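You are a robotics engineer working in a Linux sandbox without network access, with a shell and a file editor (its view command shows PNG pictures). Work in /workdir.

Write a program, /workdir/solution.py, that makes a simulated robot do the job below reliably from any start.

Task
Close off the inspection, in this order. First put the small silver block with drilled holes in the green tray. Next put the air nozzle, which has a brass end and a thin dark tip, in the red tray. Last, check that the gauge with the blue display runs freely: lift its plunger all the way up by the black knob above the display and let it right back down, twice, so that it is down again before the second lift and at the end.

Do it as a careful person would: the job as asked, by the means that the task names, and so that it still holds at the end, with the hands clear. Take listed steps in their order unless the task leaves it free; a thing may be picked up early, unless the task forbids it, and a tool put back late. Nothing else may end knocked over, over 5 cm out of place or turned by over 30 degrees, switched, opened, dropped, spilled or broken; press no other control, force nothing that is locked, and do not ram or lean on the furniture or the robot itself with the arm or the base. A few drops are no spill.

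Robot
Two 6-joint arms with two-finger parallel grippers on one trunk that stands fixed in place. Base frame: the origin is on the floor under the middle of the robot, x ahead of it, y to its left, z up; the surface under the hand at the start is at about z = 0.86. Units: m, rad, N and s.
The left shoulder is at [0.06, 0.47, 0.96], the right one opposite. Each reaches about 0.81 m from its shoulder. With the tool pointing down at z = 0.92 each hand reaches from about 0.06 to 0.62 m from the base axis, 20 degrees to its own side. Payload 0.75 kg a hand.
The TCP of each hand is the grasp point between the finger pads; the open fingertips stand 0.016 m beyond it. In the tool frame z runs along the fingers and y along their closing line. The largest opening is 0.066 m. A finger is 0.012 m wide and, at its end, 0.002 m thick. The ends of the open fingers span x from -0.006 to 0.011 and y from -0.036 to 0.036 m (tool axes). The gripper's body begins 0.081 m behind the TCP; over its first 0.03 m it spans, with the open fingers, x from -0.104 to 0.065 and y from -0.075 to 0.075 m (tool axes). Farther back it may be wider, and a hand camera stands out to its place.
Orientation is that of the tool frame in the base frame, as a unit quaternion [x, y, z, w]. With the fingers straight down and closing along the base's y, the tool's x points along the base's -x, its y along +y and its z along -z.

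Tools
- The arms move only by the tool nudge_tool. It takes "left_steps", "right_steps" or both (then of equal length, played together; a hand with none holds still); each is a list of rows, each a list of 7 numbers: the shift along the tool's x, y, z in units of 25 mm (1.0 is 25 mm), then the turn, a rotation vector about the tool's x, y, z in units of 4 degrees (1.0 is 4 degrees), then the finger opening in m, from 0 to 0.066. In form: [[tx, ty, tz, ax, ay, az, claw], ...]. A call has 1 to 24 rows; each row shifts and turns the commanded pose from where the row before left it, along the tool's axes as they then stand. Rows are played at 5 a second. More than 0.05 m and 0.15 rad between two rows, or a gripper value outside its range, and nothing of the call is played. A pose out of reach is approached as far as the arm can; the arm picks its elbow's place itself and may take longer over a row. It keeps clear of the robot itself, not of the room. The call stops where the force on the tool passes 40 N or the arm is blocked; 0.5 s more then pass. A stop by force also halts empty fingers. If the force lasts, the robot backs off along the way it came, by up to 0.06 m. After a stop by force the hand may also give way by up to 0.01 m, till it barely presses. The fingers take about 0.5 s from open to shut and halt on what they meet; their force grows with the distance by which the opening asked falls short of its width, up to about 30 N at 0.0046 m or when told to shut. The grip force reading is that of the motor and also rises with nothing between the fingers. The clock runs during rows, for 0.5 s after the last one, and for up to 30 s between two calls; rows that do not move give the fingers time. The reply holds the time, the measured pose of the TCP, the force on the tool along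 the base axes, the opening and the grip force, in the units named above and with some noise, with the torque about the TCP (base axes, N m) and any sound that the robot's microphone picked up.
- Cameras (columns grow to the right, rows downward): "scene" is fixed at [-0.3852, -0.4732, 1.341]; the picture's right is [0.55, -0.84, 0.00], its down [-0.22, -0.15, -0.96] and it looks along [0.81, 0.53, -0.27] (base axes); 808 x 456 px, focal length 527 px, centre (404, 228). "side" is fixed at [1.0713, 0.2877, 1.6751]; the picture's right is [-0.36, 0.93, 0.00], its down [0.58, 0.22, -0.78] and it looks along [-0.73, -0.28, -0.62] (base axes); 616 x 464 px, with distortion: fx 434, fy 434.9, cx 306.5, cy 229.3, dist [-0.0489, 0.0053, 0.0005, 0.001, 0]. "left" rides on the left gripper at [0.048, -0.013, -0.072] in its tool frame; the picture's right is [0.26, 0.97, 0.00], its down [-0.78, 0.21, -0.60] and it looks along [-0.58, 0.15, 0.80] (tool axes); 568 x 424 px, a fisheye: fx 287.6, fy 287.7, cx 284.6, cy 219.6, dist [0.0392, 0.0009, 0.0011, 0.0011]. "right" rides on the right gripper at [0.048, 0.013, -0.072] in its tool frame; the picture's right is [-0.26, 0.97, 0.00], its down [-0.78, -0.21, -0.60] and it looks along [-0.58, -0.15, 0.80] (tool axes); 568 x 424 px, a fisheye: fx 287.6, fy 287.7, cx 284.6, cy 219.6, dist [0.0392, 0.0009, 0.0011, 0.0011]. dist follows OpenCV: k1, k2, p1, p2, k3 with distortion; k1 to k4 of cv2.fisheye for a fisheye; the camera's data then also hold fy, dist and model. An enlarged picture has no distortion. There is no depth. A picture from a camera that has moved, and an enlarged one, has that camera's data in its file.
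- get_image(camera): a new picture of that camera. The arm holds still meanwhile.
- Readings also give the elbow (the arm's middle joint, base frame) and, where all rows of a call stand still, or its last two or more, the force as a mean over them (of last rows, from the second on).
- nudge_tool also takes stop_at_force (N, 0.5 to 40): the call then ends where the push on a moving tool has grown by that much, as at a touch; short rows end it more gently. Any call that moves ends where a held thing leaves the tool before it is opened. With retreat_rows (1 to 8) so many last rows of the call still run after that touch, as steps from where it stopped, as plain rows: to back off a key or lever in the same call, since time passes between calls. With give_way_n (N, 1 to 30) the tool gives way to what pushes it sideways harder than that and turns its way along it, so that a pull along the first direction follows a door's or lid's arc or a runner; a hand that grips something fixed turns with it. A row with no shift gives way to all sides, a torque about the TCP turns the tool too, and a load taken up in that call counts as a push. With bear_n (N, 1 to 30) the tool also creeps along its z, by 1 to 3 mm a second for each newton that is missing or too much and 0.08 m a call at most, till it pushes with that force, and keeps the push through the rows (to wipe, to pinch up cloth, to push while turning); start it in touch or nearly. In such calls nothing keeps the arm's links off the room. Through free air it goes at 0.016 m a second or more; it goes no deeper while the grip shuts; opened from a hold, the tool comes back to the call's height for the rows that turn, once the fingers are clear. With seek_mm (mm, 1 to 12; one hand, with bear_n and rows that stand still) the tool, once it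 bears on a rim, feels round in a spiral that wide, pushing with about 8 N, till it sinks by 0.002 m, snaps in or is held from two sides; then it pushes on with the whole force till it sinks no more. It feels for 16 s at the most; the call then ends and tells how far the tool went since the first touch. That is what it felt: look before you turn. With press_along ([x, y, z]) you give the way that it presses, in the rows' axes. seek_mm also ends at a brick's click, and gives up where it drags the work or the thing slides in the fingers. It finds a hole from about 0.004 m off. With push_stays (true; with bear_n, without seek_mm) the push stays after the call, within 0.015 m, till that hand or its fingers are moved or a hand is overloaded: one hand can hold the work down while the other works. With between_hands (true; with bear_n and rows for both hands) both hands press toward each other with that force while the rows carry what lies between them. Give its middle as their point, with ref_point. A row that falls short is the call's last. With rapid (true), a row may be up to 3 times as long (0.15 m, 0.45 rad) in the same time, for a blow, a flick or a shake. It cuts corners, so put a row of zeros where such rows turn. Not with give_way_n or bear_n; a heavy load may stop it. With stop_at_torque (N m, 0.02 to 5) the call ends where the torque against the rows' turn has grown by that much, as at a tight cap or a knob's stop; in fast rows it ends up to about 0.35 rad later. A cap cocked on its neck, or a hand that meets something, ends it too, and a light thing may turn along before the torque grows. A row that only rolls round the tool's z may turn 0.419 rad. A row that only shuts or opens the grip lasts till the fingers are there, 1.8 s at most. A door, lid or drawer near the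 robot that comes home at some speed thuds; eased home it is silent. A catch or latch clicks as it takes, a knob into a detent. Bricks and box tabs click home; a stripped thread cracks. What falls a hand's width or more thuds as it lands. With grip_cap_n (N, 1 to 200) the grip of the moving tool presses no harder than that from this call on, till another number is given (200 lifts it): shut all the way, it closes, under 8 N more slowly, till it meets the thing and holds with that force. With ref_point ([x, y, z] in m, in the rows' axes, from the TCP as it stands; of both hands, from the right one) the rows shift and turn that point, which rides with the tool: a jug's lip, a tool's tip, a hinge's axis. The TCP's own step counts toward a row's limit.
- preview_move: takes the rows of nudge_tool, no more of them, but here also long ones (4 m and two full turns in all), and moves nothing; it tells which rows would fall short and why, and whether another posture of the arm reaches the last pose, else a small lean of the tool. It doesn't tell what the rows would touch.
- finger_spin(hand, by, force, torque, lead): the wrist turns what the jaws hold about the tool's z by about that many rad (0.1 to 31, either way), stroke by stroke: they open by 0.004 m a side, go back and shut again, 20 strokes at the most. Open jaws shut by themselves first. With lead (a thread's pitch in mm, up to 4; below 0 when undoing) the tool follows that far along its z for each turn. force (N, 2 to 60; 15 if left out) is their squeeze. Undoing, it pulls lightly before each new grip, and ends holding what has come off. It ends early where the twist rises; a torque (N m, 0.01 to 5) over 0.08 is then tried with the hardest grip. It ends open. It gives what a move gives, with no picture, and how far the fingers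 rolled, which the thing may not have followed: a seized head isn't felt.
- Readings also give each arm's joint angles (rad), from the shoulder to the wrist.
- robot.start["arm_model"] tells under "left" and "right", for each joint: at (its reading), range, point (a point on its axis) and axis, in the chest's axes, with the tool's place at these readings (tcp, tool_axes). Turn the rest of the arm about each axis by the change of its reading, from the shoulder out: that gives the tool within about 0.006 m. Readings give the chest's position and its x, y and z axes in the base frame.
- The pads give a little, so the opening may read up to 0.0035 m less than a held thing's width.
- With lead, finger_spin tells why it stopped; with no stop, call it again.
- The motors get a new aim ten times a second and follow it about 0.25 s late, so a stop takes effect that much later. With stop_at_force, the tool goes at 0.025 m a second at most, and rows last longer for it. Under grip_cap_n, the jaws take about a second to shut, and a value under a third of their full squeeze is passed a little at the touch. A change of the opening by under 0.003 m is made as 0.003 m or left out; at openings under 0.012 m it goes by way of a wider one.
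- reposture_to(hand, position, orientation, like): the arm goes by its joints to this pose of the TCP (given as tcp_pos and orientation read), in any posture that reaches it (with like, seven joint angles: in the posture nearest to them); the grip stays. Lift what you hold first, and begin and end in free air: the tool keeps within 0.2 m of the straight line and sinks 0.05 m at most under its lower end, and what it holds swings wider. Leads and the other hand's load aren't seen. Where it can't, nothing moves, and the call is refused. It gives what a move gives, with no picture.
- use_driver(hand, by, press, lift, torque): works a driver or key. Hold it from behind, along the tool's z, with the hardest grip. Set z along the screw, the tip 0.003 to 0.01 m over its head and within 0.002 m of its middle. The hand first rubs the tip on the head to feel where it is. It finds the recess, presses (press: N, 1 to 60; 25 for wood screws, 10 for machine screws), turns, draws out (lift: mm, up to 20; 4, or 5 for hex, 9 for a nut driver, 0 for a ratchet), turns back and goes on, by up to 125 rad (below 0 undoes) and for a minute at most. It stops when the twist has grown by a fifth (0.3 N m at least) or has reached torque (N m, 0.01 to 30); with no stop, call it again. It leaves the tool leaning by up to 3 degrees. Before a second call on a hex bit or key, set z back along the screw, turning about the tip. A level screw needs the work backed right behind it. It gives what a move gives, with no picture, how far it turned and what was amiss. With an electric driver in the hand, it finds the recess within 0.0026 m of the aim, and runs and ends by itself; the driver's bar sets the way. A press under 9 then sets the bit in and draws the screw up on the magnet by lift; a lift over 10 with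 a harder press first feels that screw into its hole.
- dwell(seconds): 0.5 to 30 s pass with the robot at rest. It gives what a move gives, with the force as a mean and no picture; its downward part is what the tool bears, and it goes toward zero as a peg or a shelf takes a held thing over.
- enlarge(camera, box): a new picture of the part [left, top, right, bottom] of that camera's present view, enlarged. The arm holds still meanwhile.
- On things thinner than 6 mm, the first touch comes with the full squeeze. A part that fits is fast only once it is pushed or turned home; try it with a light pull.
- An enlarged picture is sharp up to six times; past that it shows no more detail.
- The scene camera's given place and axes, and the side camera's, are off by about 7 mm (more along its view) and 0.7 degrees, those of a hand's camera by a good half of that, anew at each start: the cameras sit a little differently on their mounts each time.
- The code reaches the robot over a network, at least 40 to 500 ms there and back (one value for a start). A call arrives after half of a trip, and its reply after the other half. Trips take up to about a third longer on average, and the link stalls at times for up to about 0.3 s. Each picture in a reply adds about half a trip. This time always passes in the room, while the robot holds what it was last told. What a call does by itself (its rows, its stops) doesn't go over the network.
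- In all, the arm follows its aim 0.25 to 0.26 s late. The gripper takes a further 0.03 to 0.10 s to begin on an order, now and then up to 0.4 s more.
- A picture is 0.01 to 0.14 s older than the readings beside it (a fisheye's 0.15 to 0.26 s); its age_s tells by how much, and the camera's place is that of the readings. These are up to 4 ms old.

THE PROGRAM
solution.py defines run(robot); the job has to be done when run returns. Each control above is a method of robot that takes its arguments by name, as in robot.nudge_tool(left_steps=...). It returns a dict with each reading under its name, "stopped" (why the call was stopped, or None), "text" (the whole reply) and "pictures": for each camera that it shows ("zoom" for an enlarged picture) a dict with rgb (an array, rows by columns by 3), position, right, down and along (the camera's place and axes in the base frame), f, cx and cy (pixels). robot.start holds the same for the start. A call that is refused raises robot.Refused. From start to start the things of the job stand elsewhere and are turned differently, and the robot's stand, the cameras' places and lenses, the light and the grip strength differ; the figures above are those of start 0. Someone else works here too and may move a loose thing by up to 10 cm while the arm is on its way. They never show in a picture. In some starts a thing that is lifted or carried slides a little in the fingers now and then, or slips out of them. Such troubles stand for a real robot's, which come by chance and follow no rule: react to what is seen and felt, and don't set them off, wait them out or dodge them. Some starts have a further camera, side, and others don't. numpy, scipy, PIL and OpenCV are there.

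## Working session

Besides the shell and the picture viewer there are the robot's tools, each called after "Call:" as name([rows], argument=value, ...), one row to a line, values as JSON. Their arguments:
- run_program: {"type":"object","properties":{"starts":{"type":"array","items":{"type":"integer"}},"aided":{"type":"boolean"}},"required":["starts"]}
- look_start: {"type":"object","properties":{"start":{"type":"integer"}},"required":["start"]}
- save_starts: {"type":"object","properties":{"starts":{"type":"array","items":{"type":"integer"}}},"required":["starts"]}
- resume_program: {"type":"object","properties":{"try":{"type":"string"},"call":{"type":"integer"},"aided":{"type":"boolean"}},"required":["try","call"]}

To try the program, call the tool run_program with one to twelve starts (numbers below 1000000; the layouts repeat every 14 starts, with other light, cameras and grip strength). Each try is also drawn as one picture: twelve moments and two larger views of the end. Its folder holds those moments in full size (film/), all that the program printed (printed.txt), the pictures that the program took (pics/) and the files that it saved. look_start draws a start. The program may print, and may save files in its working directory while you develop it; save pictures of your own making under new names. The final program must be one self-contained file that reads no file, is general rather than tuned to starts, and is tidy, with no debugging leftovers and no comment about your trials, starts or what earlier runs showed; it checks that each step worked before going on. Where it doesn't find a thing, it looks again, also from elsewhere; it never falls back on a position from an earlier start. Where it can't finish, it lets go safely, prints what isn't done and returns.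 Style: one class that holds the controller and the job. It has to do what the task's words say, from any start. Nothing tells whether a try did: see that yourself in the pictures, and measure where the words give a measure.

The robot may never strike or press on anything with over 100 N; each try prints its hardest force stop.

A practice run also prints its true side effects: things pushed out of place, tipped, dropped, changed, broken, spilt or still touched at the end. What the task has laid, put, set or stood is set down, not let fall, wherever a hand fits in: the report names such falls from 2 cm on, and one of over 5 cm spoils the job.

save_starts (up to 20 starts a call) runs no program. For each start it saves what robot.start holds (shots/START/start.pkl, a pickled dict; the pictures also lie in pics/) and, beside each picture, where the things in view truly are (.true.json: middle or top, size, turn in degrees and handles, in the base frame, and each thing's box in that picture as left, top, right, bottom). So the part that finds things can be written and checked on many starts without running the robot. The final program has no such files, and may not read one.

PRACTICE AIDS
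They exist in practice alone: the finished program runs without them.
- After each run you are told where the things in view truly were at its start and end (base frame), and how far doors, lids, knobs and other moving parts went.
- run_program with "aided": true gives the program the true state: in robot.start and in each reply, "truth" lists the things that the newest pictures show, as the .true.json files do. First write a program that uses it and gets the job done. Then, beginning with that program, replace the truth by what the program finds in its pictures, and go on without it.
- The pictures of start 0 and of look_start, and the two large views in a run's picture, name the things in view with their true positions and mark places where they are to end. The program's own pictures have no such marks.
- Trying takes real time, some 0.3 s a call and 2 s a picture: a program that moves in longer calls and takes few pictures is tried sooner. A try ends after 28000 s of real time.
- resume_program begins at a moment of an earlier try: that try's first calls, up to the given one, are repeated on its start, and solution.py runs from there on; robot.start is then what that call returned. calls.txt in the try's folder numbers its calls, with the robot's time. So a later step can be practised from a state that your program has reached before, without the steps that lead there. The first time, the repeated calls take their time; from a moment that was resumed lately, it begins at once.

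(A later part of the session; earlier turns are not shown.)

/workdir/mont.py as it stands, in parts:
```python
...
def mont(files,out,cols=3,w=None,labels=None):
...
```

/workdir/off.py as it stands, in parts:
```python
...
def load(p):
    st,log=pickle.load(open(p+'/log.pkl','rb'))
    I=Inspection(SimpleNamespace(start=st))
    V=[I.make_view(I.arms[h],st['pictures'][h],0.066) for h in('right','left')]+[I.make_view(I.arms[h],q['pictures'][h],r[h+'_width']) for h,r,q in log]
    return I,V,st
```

View /workdir/v/a.png

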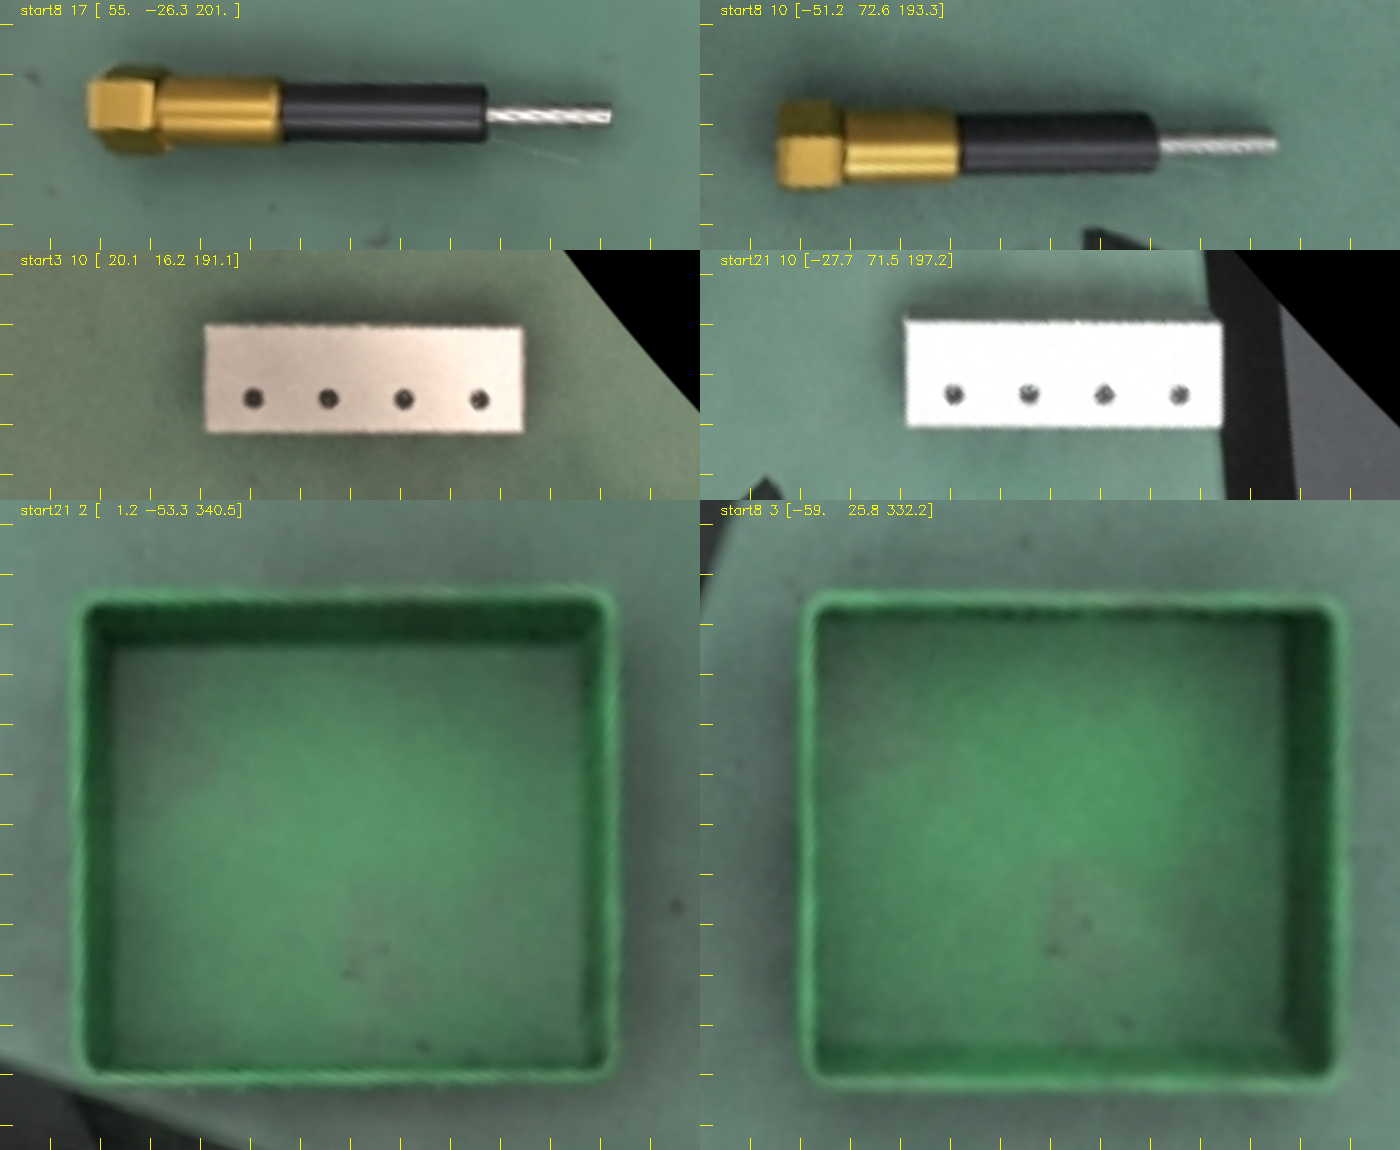

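```bash
cd /workdir && ls && cat build.sh && for f in src/*.py; do echo "#### $f"; cat $f; done
```

```text
ba.py
ba2.py
ba3.py
ba4.py
build.sh
cam.py
core.py
devlib.py
kin.py
lag.py
mont.py
off.py
pics
runs
shots
solution.py
src
start0
t1.py
t2.py
t3.py
t4.py
tab.py
tips.py
v
#!/bin/bash
cd /workdir; cat src/[a-y]_*.py src/z_run.py > core.py
#### src/a_head.py
"""Close off the inspection: block to the green tray, nozzle to the red tray, work the gauge twice.

Everything is found with the hand cameras. Each arm first calibrates its joint offsets and its
camera's mount on the bench's own texture and on its fingertips. Poses are 4 x 4 matrices in the
base frame; a "true" pose has that calibration applied, a "read" pose is as the motors tell it.
"""
from types import SimpleNamespace

import cv2
import numpy as np
from scipy.optimize import least_squares
from scipy.spatial.transform import Rotation

UP = np.array([0.0, 0.0, 1.0])


class Inspection:
    BENCH = 0.86                  # height of the bench top
    OPEN = 0.066                  # largest opening
    TIP = 0.016                   # the fingertips lie this far beyond the TCP
    PAD = 0.003                   # the middle of the pads lies this far along the tool's x
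    REACH = 0.59                  # from shoulder to wrist, with the elbow still bent
    ROLL = 2.85                   # usable turn of the last joint

    def __init__(self, robot):
        self.robot = robot
        self.reply = robot.start
        self.arms = {name: self.make_arm(name) for name in ("right", "left")}
        self.seen = {}

#### src/b_kin.py
    # ------------------------------------------------------------------ kinematics

    @staticmethod
    def frame(position, axes):
        pose = np.eye(4)
        pose[:3, :3], pose[:3, 3] = axes, position
        return pose

    @staticmethod
    def carry_over(pose, points):
        return np.asarray(points) @ pose[:3, :3].T + pose[:3, 3]

    @staticmethod
    def wrap(angle, period=2 * np.pi):
        return (angle + period / 2) % period - period / 2

    @staticmethod
    def level(angle):
        return np.array([np.cos(angle), np.sin(angle), 0.0])

    @classmethod
    def tool(cls, position, heading, pitch=0.0, bank=0.0):
        """A tool pose whose camera looks toward heading; pitch swings the fingers from down toward there."""
        return cls.frame(position, Rotation.from_euler("ZXY", [heading, bank, np.pi - pitch]).as_matrix())

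    @classmethod
    def camera_frame(cls, picture):
        axes = np.array([picture["right"], picture["down"], picture["along"]], float).T
        return cls.frame(picture["position"], Rotation.from_matrix(axes).as_matrix())

    def make_arm(self, name):
        start = self.robot.start
        model = start["arm_model"][name]
        chain = np.array([model["point"][1], model["point"][3], model["point"][5], model["tcp"]])
        arm = SimpleNamespace(name=name, side=1 if name == "left" else -1, opening=self.OPEN,
                              shoulder=np.add(start["chest position"], chain[0]),
                              links=np.linalg.norm(np.diff(chain, axis=0), axis=1),
                              offsets=np.zeros(6), rise=0.0, calibrated=False)
        arm.home = self.read_pose(arm)
        arm.command = arm.home[:3, :3]
        arm.given_mount = np.linalg.inv(arm.home) @ self.camera_frame(start["pictures"][name])
        arm.mount = arm.given_mount
        return arm

    def joints_of(self, arm, pose):
        """Azimuth, upper arm elevation, elbow bend, forearm roll, wrist pitch and wrist roll for a pose."""
        upper, fore, hand = arm.links
        wrist = pose[:3, 3] - hand * pose[:3, 2] - arm.shoulder
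        span = np.linalg.norm(wrist)
        azimuth, rise = np.arctan2(wrist[1], wrist[0]), np.arcsin(wrist[2] / span)
        first = rise + np.arccos(min(1.0, (upper ** 2 + span ** 2 - fore ** 2) / (2 * upper * span)))
        second = rise - np.arccos(min(1.0, (fore ** 2 + span ** 2 - upper ** 2) / (2 * fore * span)))
        rest = (Rotation.from_euler("ZY", [azimuth, -second]).inv() * Rotation.from_matrix(pose[:3, :3])
                * Rotation.from_euler("Y", -np.pi / 2))
        return np.r_[azimuth, first, second - first, rest.as_euler("XYX")]

    def pose_of(self, arm, joints):
        upper, fore, hand = arm.links
        forearm = Rotation.from_euler("ZY", [joints[0], -joints[1] - joints[2]])
        axes = (forearm * Rotation.from_euler("XYX", joints[3:]) * Rotation.from_euler("Y", np.pi / 2)).as_matrix()
        elbow = arm.shoulder + upper * (np.cos(joints[1]) * self.level(joints[0]) + np.sin(joints[1]) * UP)
        return self.frame(elbow + forearm.apply([fore, 0, 0]) + hand * axes[:, 2], axes)

    def read_pose(self, arm):
        axes = Rotation.from_quat(self.reply[arm.name + "_orientation"]).as_matrix()
        return self.frame(self.reply[arm.name + "_tcp_pos"], axes)

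    def true_of(self, arm, joints):
        return self.frame(arm.rise * UP, np.eye(3)) @ self.pose_of(arm, joints + arm.offsets)

    def true_pose(self, arm):
        return self.true_of(arm, self.joints_of(arm, self.read_pose(arm)))

    def joints_for(self, arm, pose):
        return self.joints_of(arm, self.frame(-arm.rise * UP, np.eye(3)) @ pose) - arm.offsets

    def reaches(self, arm, pose):
        if np.linalg.norm(pose[:3, 3] - arm.links[2] * pose[:3, 2] - arm.shoulder) > self.REACH:
            return False
        joints = self.joints_for(arm, pose)
        return abs(joints[3]) < 1.2 and 0.2 < joints[4] < 2.1 and abs(joints[5]) < self.ROLL

    def width(self, arm):
        return self.reply[arm.name + "_width"]

#### src/c_move.py
    # ------------------------------------------------------------------ motion

    def swing_and_twist(self, arm, pose):
        """A pose's lean off the vertical, and its heading counted on from the arm's own direction."""
        lean = np.cross(-UP, pose[:3, 2])
        lean *= np.arccos(np.clip(-pose[2, 2], -1, 1)) / max(np.linalg.norm(lean), 1e-9)
        back = Rotation.from_rotvec(-lean).apply(pose[:3, 0])
        out = pose[:3, 3] - arm.shoulder
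        azimuth = np.arctan2(out[1], out[0])
        return np.r_[lean, azimuth + self.wrap(np.arctan2(-back[1], -back[0]) - azimuth)]

    def send(self, arm, rows, **options):
        """Play rows; tells whether they all ran."""
        for first in range(0, len(rows), 24):
            steps = [[float(value) for value in row] for row in rows[first:first + 24]]
            self.reply = self.robot.nudge_tool(**{arm.name + "_steps": steps}, **options)
            if self.reply["stopped"]:
                return False
        return True

    def step(self, arm, pose, pace=0.03, rest=0, **options):
        """Shift the command by what the hand lacks of a true pose, along a straight line."""
        now, goal = self.read_pose(arm), self.pose_of(arm, self.joints_for(arm, pose))
        shift = goal[:3, 3] - now[:3, 3]
        begin = self.swing_and_twist(arm, self.frame(now[:3, 3], arm.command))
        turn = self.swing_and_twist(arm, goal) - self.swing_and_twist(arm, now)
        count = int(max(1, np.ceil(np.linalg.norm(shift) / pace), np.ceil(np.abs(turn).sum() / 0.135)))
        rows = []
        for index in range(1, count + 1):
            along = begin + turn * index / count
            axes = Rotation.from_rotvec(along[:3]).as_matrix() @ self.tool(np.zeros(3), along[3])[:3, :3]
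            rows.append(np.r_[arm.command.T @ shift / count / 0.025,
                              Rotation.from_matrix(arm.command.T @ axes).as_rotvec(degrees=True) / 4, arm.opening])
            arm.command = axes
        return self.send(arm, rows + [[0] * 6 + [arm.opening]] * rest, **options)

    def miss(self, arm, pose):
        return np.linalg.norm(self.true_pose(arm)[:3, 3] - pose[:3, 3])

    def move(self, arm, pose, within=0.02, pace=0.03, tries=4):
        """Go to a true pose, and take up the joints' sag until the hand is within that distance of it."""
        for _ in range(tries):
            if not self.step(arm, pose, pace):
                return False
            if self.miss(arm, pose) < within:
                break
        return True

    def grip(self, arm, opening, rows=3):
        arm.opening = opening
        self.send(arm, [[0] * 6 + [opening]] * rows)

#### src/d_cam.py
    # ------------------------------------------------------------------ cameras

    @staticmethod
    def pixels(lens, points):
        """Where points in a fisheye camera's frame show in its picture."""
        radius = np.maximum(np.hypot(points[..., 0], points[..., 1]), 1e-9)
        angle = np.arctan2(radius, points[..., 2])
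        scale = angle * np.polyval([*lens["dist"][::-1], 1.0], angle ** 2) / radius
        return points[..., :2] * scale[..., None] * [lens["f"], lens["fy"]] + [lens["cx"], lens["cy"]]

    @staticmethod
    def rays(lens, pixels):
        flat = (np.asarray(pixels, float) - [lens["cx"], lens["cy"]]) / [lens["f"], lens["fy"]]
        radius = angle = np.maximum(np.linalg.norm(flat, axis=-1, keepdims=True), 1e-9)
        for _ in range(6):
            angle = radius / np.polyval([*lens["dist"][::-1], 1.0], angle ** 2)
        return np.concatenate([flat / radius * np.sin(angle), np.cos(angle)], axis=-1)

    @staticmethod
    def sample(image, pixels):
        flat = np.float32(pixels).reshape(-1, pixels.shape[-2], 2)
        values = cv2.remap(image, flat[..., 0], flat[..., 1], cv2.INTER_LINEAR)
        return values.reshape(pixels.shape[:-1] + image.shape[2:])

    def eye(self, view):
        return self.true_of(view.arm, view.joints) @ view.arm.mount

    def project(self, view, points):
        return self.pixels(view.lens, self.carry_over(np.linalg.inv(self.eye(view)), points))

    @staticmethod
    def onto_level(eye, rays, height):
        rays = rays @ eye[:3, :3].T
        return eye[:2, 3] + rays[..., :2] * (height - eye[2, 3]) / np.minimum(rays[..., 2:], -0.05)

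    def make_view(self, arm, picture, width):
        """A picture with the arm's joints, and its colours taken relative to the bench's."""
        hand = self.camera_frame(picture) @ np.linalg.inv(arm.given_mount)
        logs = np.log(cv2.GaussianBlur(np.float32(picture["rgb"]), (0, 0), 0.8) + 3)
        colour = np.dstack([logs[..., 1] - logs[..., 0], logs[..., 1] - logs[..., 2], logs.mean(axis=2)])
        greenish = (colour[..., 0] > 0.1) & (colour[..., 1] > 0.02) & (colour[..., 1] < 0.35) & (colour[..., 2] > 4.1)
        bench = np.median(colour[greenish], axis=0) if greenish.sum() > 2000 else np.array([0.25, 0.15, 4.7])
        colour -= np.float32(bench)
        return SimpleNamespace(arm=arm, lens=picture, joints=self.joints_of(arm, hand), width=width,
                               green=colour[..., 0], yellow=colour[..., 1], light=colour[..., 2])

    def look(self, arm):
        self.send(arm, [[0] * 6 + [arm.opening]])
        picture = self.robot.get_image(camera=arm.name)["pictures"][arm.name]
        return self.make_view(arm, picture, self.width(arm))

    def clear_pixels(self, view):
        """The part of a picture that the fingers and the lens's rim leave free."""
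        clear = np.zeros(view.light.shape, np.uint8)
        clear[2:-2, 2:-2] = cv2.erode(np.uint8(view.lens["rgb"].max(axis=2) > 2), np.ones((5, 5)))[2:-2, 2:-2]
        to_camera = np.linalg.inv(view.arm.mount)
        for side in (-1, 1):
            slices = []
            for depth in np.linspace(-0.002, 0.075, 12):
                half, thick = 0.0075 + 0.135 * depth, 0.003 + 0.62 * depth
                slices.append([[self.PAD + x, side * (view.width / 2 + y), self.TIP - depth]
                               for x in (-half, 0, half) for y in (-0.001, thick / 2, thick)])
            outline = self.pixels(view.lens, self.carry_over(to_camera, np.array(slices)))
            for near, far in zip(outline, outline[1:]):
                cv2.fillConvexPoly(clear, cv2.convexHull(np.int32(np.r_[near, far])), 0)
        return clear

    @staticmethod
    def bench_pixels(view):
        return np.uint8((abs(view.green) < 0.16) & (abs(view.yellow) < 0.1) & (abs(view.light) < 0.45))

#### src/e_cal.py
    # ------------------------------------------------------------------ calibration

    def fingertips(self, views):
        """Rays to the near corners of the open fingertips, which are dark in every view."""
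        light = np.max([view.light for view in views], axis=0)
        top, bottom, left, right, zoom = 80, 290, 110, 460, 4
        light = cv2.resize(light[top:bottom, left:right], None, fx=zoom, fy=zoom, interpolation=cv2.INTER_CUBIC)
        dark = cv2.morphologyEx(np.uint8(light < -0.3), cv2.MORPH_OPEN, np.ones((3, 3)))
        _, labels, stats, _ = cv2.connectedComponentsWithStats(dark)
        fingers = sorted(1 + np.argsort(stats[1:, cv2.CC_STAT_AREA])[-2:], key=lambda label: stats[label, 0])
        corners = []
        for side, label in zip((-1, 1), fingers):
            rows, columns = np.nonzero(labels == label)
            best = np.argmin(rows + 0.4 * side * columns)
            corners.append([(columns[best] + 0.5) / zoom - 0.5 + left, (rows[best] + 0.5) / zoom - 0.5 + top])
        return self.rays(views[0].lens, corners)

    def bench_texture(self, view, grid):
        """The bench's fine pattern as seen from straight above, and where it is in view."""
        pixels = self.project(view, grid)
        bare = cv2.morphologyEx(self.bench_pixels(view), cv2.MORPH_CLOSE, np.ones((5, 5))) & self.clear_pixels(view)
        place = self.eye(view)[:3, 3]
        valid = np.float32(self.sample(cv2.erode(bare, np.ones((7, 7))), pixels))
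        valid *= np.linalg.norm(grid[..., :2] - place[:2], axis=-1) < 1.3 * (place[2] - self.BENCH)
        light = self.sample(view.light, pixels) * valid
        fine, coarse = (cv2.GaussianBlur(light, (0, 0), sigma) / (cv2.GaussianBlur(valid, (0, 0), sigma) + 1e-4)
                        for sigma in (1.0, 5.0))
        return np.clip(fine - coarse, -0.05, 0.05) * valid, valid

    def bench_matches(self, views, search):
        """For each pair of views, the rays under which both see the same patches of the bench."""
        cell, half = 0.001, 20
        middle = np.mean([self.eye(view)[1, 3] for view in views])
        xs, ys = np.arange(0.15, 0.65, cell), np.arange(middle - 0.45, middle + 0.45, cell)
        grid = np.stack(np.broadcast_arrays(xs[:, None], ys, self.BENCH), axis=-1)
        maps = [self.bench_texture(view, grid) for view in views]
        matches, wide = [], half + search
        for one, (patches, valid) in enumerate(maps):
            for other, (field, also_valid) in enumerate(maps[:one]):
                shared = cv2.blur(valid * also_valid, (2 * half + 1,) * 2)[wide:-wide:22, wide:-wide:22] > 0.9
                pairs = []
                for row, column in np.argwhere(shared) * 22 + wide:
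                    score = cv2.matchTemplate(field[row - wide:row + wide + 1, column - wide:column + wide + 1],
                                              patches[row - half:row + half + 1, column - half:column + half + 1],
                                              cv2.TM_CCOEFF_NORMED)
                    _, peak, _, (v, u) = cv2.minMaxLoc(score)
                    if peak > 0.5 and 0 < min(u, v) and max(u, v) < 2 * search:
                        sides = np.array([score[u - 1:u + 2:2, v], score[u, v - 1:v + 2:2]])
                        fine = (sides[:, 1] - sides[:, 0]) / (4 * peak - 2 * sides.sum(axis=1) + 1e-6)
                        pairs.append([grid[row, column], grid[row, column] + cell * np.r_[fine + [u, v] - search, 0]])
                if len(pairs) > 3:
                    ends = zip((one, other), np.swapaxes(pairs, 0, 1))
                    matches.append([(index, self.carry_over(np.linalg.inv(self.eye(views[index])), points))
                                    for index, points in ends])
        return matches

    def calibrate(self, arm, views):
        """Fit joint offsets and camera mount so that the views agree; tells whether they then do."""
        spread = np.r_[0.02, 0.012, 0.015, 0.05, 0.03, 0.06, [0.005] * 3, [0.006] * 3, 0.003]
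        corners = np.array([[self.PAD + 0.006, side * self.OPEN / 2, self.TIP] for side in (-1, 1)])
        tips = self.fingertips(views)

        def adopt(values):
            values = values * spread
            arm.offsets, arm.rise = values[:6], values[12]
            arm.mount = arm.given_mount @ self.frame(values[6:9], Rotation.from_rotvec(values[9:12]).as_matrix())

        def gaps(matches):
            eyes = [self.eye(view) for view in views]
            return np.concatenate([np.subtract(*(self.onto_level(eyes[index], rays, self.BENCH) for index, rays in pair))
                                   for pair in matches] + [np.zeros((0, 2))])

        def errors(values, matches):
            adopt(values)
            seen = self.carry_over(np.linalg.inv(arm.mount), corners)
            off = seen / np.linalg.norm(seen, axis=1, keepdims=True) - tips
            robust = gaps(matches).ravel() / 0.001
            return np.r_[0.5 * np.sign(robust) * np.sqrt(np.log1p(robust ** 2)), off.ravel() / 0.002, values]

        values, matches = least_squares(errors, np.zeros(len(spread)), args=([],)).x, []
        for search in (32, 16, 5):
            adopt(values)
            matches = self.bench_matches(views, search)
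            values = least_squares(errors, values, args=(matches,), max_nfev=25).x
        adopt(values)
        agreeing = np.linalg.norm(gaps(matches), axis=1) < 0.0015
        arm.calibrated = agreeing.sum() > 40 and agreeing.mean() > 0.6
        return arm.calibrated

#### src/z_run.py

def run(robot):
    Inspection(robot).work()
```

```bash
cd /workdir && cat off.py && cat t4.py && cat mont.py && cat solution.py | head -120 && cat shots/0/pics/000_right.true.json 2>/dev/null | head -100
```

```text
import pickle,numpy as np,cv2,time,glob,sys
from types import SimpleNamespace
from scipy.spatial.transform import Rotation as Ro
from core import Inspection
np.set_printoptions(precision=1,suppress=True,linewidth=200)
def load(p):
    st,log=pickle.load(open(p+'/log.pkl','rb'))
    I=Inspection(SimpleNamespace(start=st))
    V=[I.make_view(I.arms[h],st['pictures'][h],0.066) for h in('right','left')]+[I.make_view(I.arms[h],q['pictures'][h],r[h+'_width']) for h,r,q in log]
    return I,V,st
from off import *
rows=[]
for p in ['runs/004_start1','runs/004_start5']:
    I,V,st=load(p)
    I.calibrate(I.arms['right'],[v for v in V if v.arm.name=='right' and v.lens['along'][2]<-.7][:9])
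    g=[t for t in st['truth'] if 'gauge' in t['name']][0];c=np.array(g['handles'][0])
    ims=[]
    for k,dx in((7,-0.012),(11,-.012),(12,-.012),(12,0)):
        v=V[k];res=0.00025;ys=np.arange(.05,-.05,-res);zs=np.arange(.03,-.09,-res)
        G=c+[dx,0,0]+ys[None,:,None]*np.array([0,1,0])+zs[:,None,None]*np.array([0,0,1])
        px=I.project(v,G);im=I.sample(v.lens['rgb'],px)[...,::-1].copy()
        for y in np.arange(-.04,.041,.01):cv2.line(im,(int((.05-y)/res),len(zs)-12),(int((.05-y)/res),len(zs)),(0,255,255))
        for z in np.arange(-.08,.021,.01):cv2.line(im,(0,int((.03-z)/res)),(24 if abs(z)<1e-6 else 12,int((.03-z)/res)),(0,255,255))
        cv2.putText(im,f'{(I.eye(v)[:3,3]-c)*1000}',(30,14),0,.45,(0,0,255));ims.append(im)
        for nm,q in(('body',[0,.02,-.056]),('disp',[0,0.0,-.031]),('knob',[0,0,0])):
            u=I.project(v,np.array([c+q+[dx,0,0]]));print(nm,*['%.2f'%I.sample(m,u)[0] for m in(v.green,v.yellow,v.light)],end=' | ')
        print(v.lens['rgb'][int(u[0,1]),int(u[0,0])])
    rows.append(np.hstack(ims))
cv2.imwrite('v/a.png',np.vstack(rows))
import sys,cv2,numpy as np
def mont(files,out,cols=3,w=None,labels=None):
    ims=[cv2.imread(f) if isinstance(f,str) else f for f in files]
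    ims=[i if i is not None else np.zeros((100,100,3),np.uint8) for i in ims]
    w=w or max(i.shape[1] for i in ims)
    ims=[cv2.resize(i,(w,int(i.shape[0]*w/i.shape[1])),interpolation=cv2.INTER_AREA if w<i.shape[1] else cv2.INTER_CUBIC) for i in ims]
    h=max(i.shape[0] for i in ims)
    rows=(len(ims)+cols-1)//cols
    M=np.zeros((rows*h,cols*w,3),np.uint8)
    for k,i in enumerate(ims):
        i=i.copy()
        lab=labels[k] if labels else (files[k][-40:] if isinstance(files[k],str) else str(k))
        cv2.putText(i,lab,(4,14),0,0.45,(0,255,255),1)
        M[k//cols*h:k//cols*h+i.shape[0],k%cols*w:k%cols*w+w]=i
    cv2.imwrite(out,M)
if __name__=='__main__':
    mont(sys.argv[4:],sys.argv[1],int(sys.argv[2]),int(sys.argv[3]))
import numpy as np, pickle, time
from scipy.spatial.transform import Rotation as Ro
def ori(head,tilt,roll=0):
    return Ro.from_euler('z',head,degrees=True)*Ro.from_euler('y',180-tilt,degrees=True)*Ro.from_euler('z',roll,degrees=True)
class Dev:
    def __init__(s,robot):
        s.robot=robot;s.log=[];s.r=robot.start;s.moves=[]
        s.cmd={h:[np.array([0.3,y,1.16]),ori(0,0)] for h,y in (('right',-0.47),('left',0.47))}
    def go(s,h,p,R=None,w=0.066,step=0.03,rest=0,**kw):
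        p0,R0=s.cmd[h];p=np.array(p,float);R=R0 if R is None else R
        rv=(R0.inv()*R).as_rotvec()
        n=int(max(1,np.ceil(np.linalg.norm(p-p0)/step),np.ceil(np.linalg.norm(rv)/0.12)))
        rows=[]
        for k in range(n):
            Rk=R0*Ro.from_rotvec(rv*k/n)
            rows.append(list(Rk.inv().apply((p-p0)/n)/0.025)+list(np.degrees(rv/n)/4)+[w])
        rows+=[[0,0,0,0,0,0,w]]*rest
        s.cmd[h]=[p,R]
        for i in range(0,len(rows),24):
            s.r=s.robot.nudge_tool(**{h+'_steps':[[float(x) for x in q] for q in rows[i:i+24]]},**kw)
        s.moves.append((h,p,R.as_quat(),{k:v for k,v in s.r.items() if k not in('text','truth')}))
    def pic(s,h):
        r=s.robot.get_image(camera=h); s.log.append((h,s.r,r)); return r
    def save(s):
        pickle.dump((s.robot.start,s.log),open('log.pkl','wb'));pickle.dump(s.moves,open('moves.pkl','wb'))
def run(robot):
    d=Dev(robot);h='right'
    for p,o in [((0.27,-0.36,1.16),ori(15,0)),((0.27,-0.24,1.16),ori(15,0)),((0.27,-0.10,1.16),ori(15,0)),((0.36,-0.12,1.14),ori(15,0)),((0.38,-0.26,1.14),ori(15,0)),((0.38,-0.26,1.03),ori(15,0)),((0.32,-0.2,1.0),ori(90,0)),((0.3,-0.15,1.0),ori(-30,0)),((0.3,-0.05,1.0),ori(40,0)),((0.45,-0.33,1.17),ori(20,40)),((0.56,-0.29,1.12),ori(22,60))]:
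        d.go(h,p,o,rest=2);d.pic(h)
    d.go(h,(0.3,-0.47,1.16),ori(0,0))
    h='left'
    for p,o in [((0.27,0.24,1.16),ori(-15,0)),((0.27,0.10,1.16),ori(-15,0)),((0.37,0.13,1.14),ori(-15,0)),((0.37,0.13,1.0),ori(-15,0)),((0.3,0.03,1.0),ori(-70,0))]:
        d.go(h,p,o,rest=2);d.pic(h)
    d.save()
{"time_s": 0.0, "things": [{"name": "drilled aluminium block", "centre": [0.297, -0.226, 0.866], "size": [0.064, 0.022, 0.012], "yaw": 103.0, "tilt": 0, "foot_top_z": [0.86, 0.872], "box": [451, 32, 508, 80]}, {"name": "green pass tray", "centre": [0.419, -0.267, 0.875], "size": [0.11, 0.1, 0.03], "yaw": 178.0, "tilt": 0, "foot_top_z": [0.86, 0.89], "box": [408, 93, 497, 176]}, {"name": "brass air nozzle", "centre": [0.337, -0.122, 0.867], "size": [0.1, 0.016, 0.018], "yaw": 92.0, "tilt": 3, "foot_top_z": [0.856, 0.879], "box": [502, 69, 562, 107]}, {"name": "red reject tray", "centre": [0.34, 0.121, 0.875], "size": [0.11, 0.1, 0.03], "yaw": 24.0, "tilt": 0, "foot_top_z": [0.86, 0.89], "box": [592, 65, 624, 138]}, {"name": "gauge plunger", "centre": [0.7, -0.19, 0.985], "handles": [[0.7, -0.19, 1.042]], "moves": "slides", "axis": [0.0, 0.0, 1.0], "now": -0.0, "shut_open": [0.0, 0.04]}, {"name": "parts scale tare button", "centre": [0.514, -0.415, 0.879], "handles": [[0.514, -0.415, 0.881]], "moves": "slides", "axis": [0.0, 0.0, -1.0], "now": -0.0, "shut_open": [0.0, 0.002], "box": [347, 203, 359, 213]}, {"name": "scorched ring", "centre": [0.51, 0.36, 0.863], "size": [0.033, 0.031, 0.007], "yaw": -90.0, "tilt": 0, "foot_top_z": [0.86, 0.867]}, {"name": "blue rag", "centre": [0.549, -0.544, 0.863], "corners": [[0.611, -0.594, 0.862], [0.6, -0.485, 0.863], [0.49, -0.495, 0.861], [0.502, -0.604, 0.861]], "top_z": 0.878, "own_corners": [[0.49, -0.495, 0.861], [0.489, -0.5, 0.863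], [0.491, -0.501, 0.865], [0.494, -0.496, 0.866]], "lies_open": 0.27, "box": [234, 195, 313, 257]}, {"name": "socket screw", "centre": [0.485, 0.279, 0.865], "size": [0.038, 0.013, 0.013], "yaw": -102.0, "tilt": 23, "foot_top_z": [0.855, 0.875]}, {"name": "scorched ring", "centre": [0.56, 0.348, 0.863], "size": [0.033, 0.031, 0.007], "yaw": -90.0, "tilt": 0, "foot_top_z": [0.86, 0.867]}, {"name": "spring clip", "centre": [0.515, 0.696, 0.866], "size": [0.03, 0.015, 0.004], "yaw": -85.0, "tilt": 0, "foot_top_z": [0.864, 0.868]}, {"name": "parts scale", "centre": [0.6, -0.36, 0.869], "size": [0.17, 0.22, 0.018], "yaw": -90.0, "tilt": 0, "foot_top_z": [0.86, 0.878], "box": [332, 190, 416, 287]}, {"name": "socket screw", "centre": [0.572, 0.298, 0.865], "size": [0.038, 0.013, 0.013], "yaw": -21.0, "tilt": 23, "foot_top_z": [0.855, 0.875], "box": [623, 192, 629, 202]}, {"name": "socket screw", "centre": [0.537, 0.254, 0.865], "size": [0.038, 0.013, 0.013], "yaw": -66.0, "tilt": 23, "foot_top_z": [0.855, 0.875], "box": [619, 179, 629, 189]}, {"name": "spring clip", "centre": [0.532, 0.698, 0.866], "size": [0.03, 0.015, 0.004], "yaw": 88.0, "tilt": 0, "foot_top_z": [0.864, 0.868]}, {"name": "push-in fitting", "centre": [0.67, 0.49, 0.91], "size": [0.024, 0.021, 0.045], "yaw": -90.0, "tilt": 0, "foot_top_z": [0.888, 0.933]}]}
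```

```bash
cd /workdir && sed -i 's/for k,dx in((7,-0.012)/for k,dx in((6,-0.012)/; s/print(v.lens\[.rgb.\]\[int(u\[0,1\]),int(u\[0,0\])\])/print()/' t4.py && ./build.sh && python3 t4.py
```

```text
body -0.08 -0.08 -0.13 | disp 0.15 -0.35 -0.58 | knob -0.16 -0.06 -1.52 | 
body -0.07 -0.13 -0.18 | disp 0.14 -0.33 -0.57 | knob -0.10 -0.07 -1.55 | 
body -0.03 -0.14 -0.32 | disp 0.14 -0.33 -0.69 | knob -0.15 -0.08 -1.56 | 
body -0.11 -0.01 -0.11 | disp 0.05 -0.31 -0.37 | knob -0.16 -0.08 -1.53 | 
body -0.06 -0.03 -0.50 | disp 0.12 -0.34 -0.44 | knob -0.16 -0.09 -1.48 | 
body -0.07 0.01 -0.38 | disp 0.09 -0.32 -0.35 | knob -0.17 -0.07 -1.45 | 
body -0.05 0.02 -0.62 | disp 0.14 -0.31 -0.54 | knob -0.12 -0.07 -1.57 | 
body -0.06 0.02 -0.41 | disp 0.02 -0.25 -0.26 | knob -0.15 -0.07 -1.58 | 
```

View /workdir/start0/pics/000_scene.png

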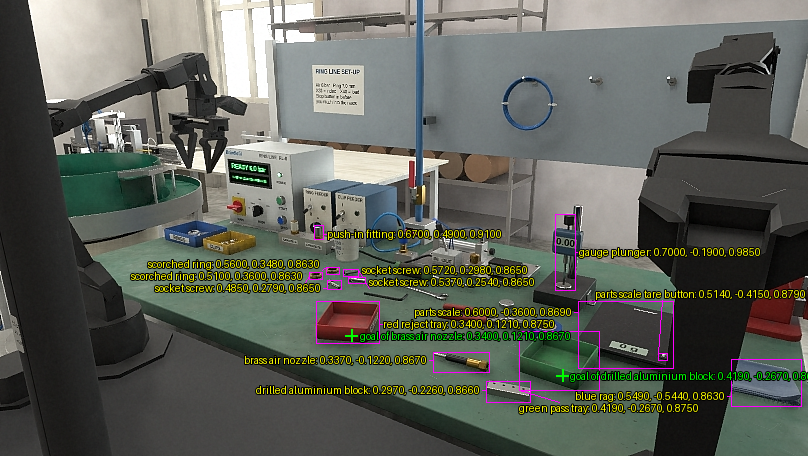

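View /workdir/v/a.png

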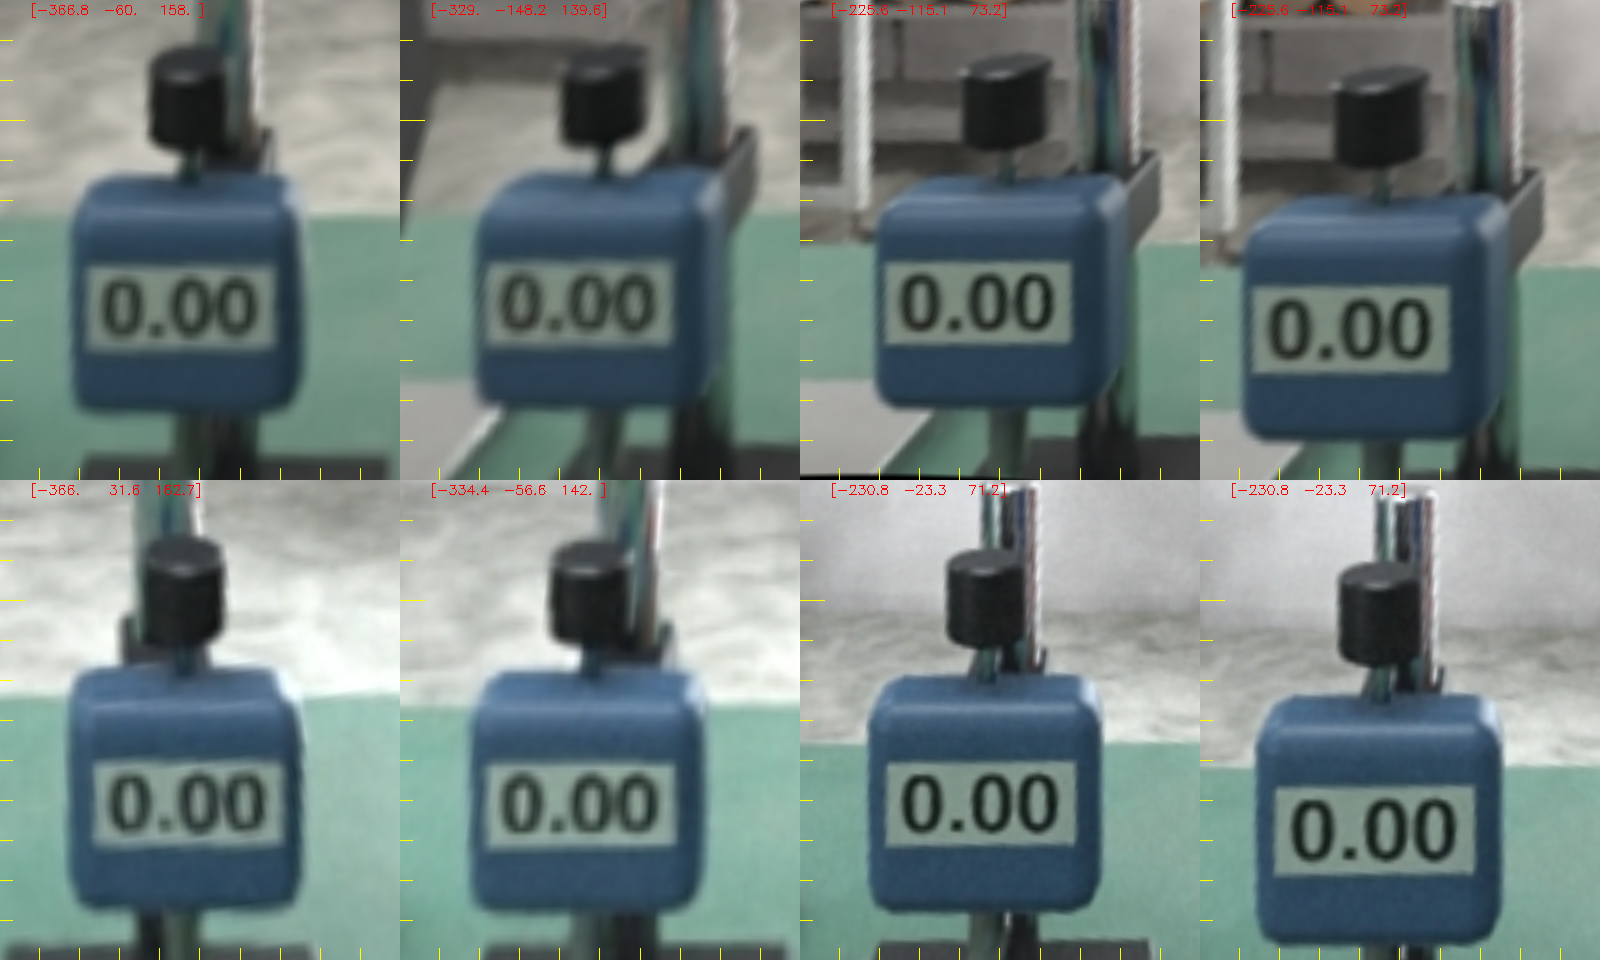

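```bash
cd /workdir
cat > t5.py <<E
from off import *
from mont import mont
ims=[]
for p in ['runs/004_start1','runs/004_start12']:
    I,V,st=load(p)
    for k in (3,4,7,8,9,10):
        ims.append(V[k].lens['rgb'][...,::-1].copy())
mont(ims,'v/a.png',3,568)
E
python3 t5.py
```

```text
(no output)
```

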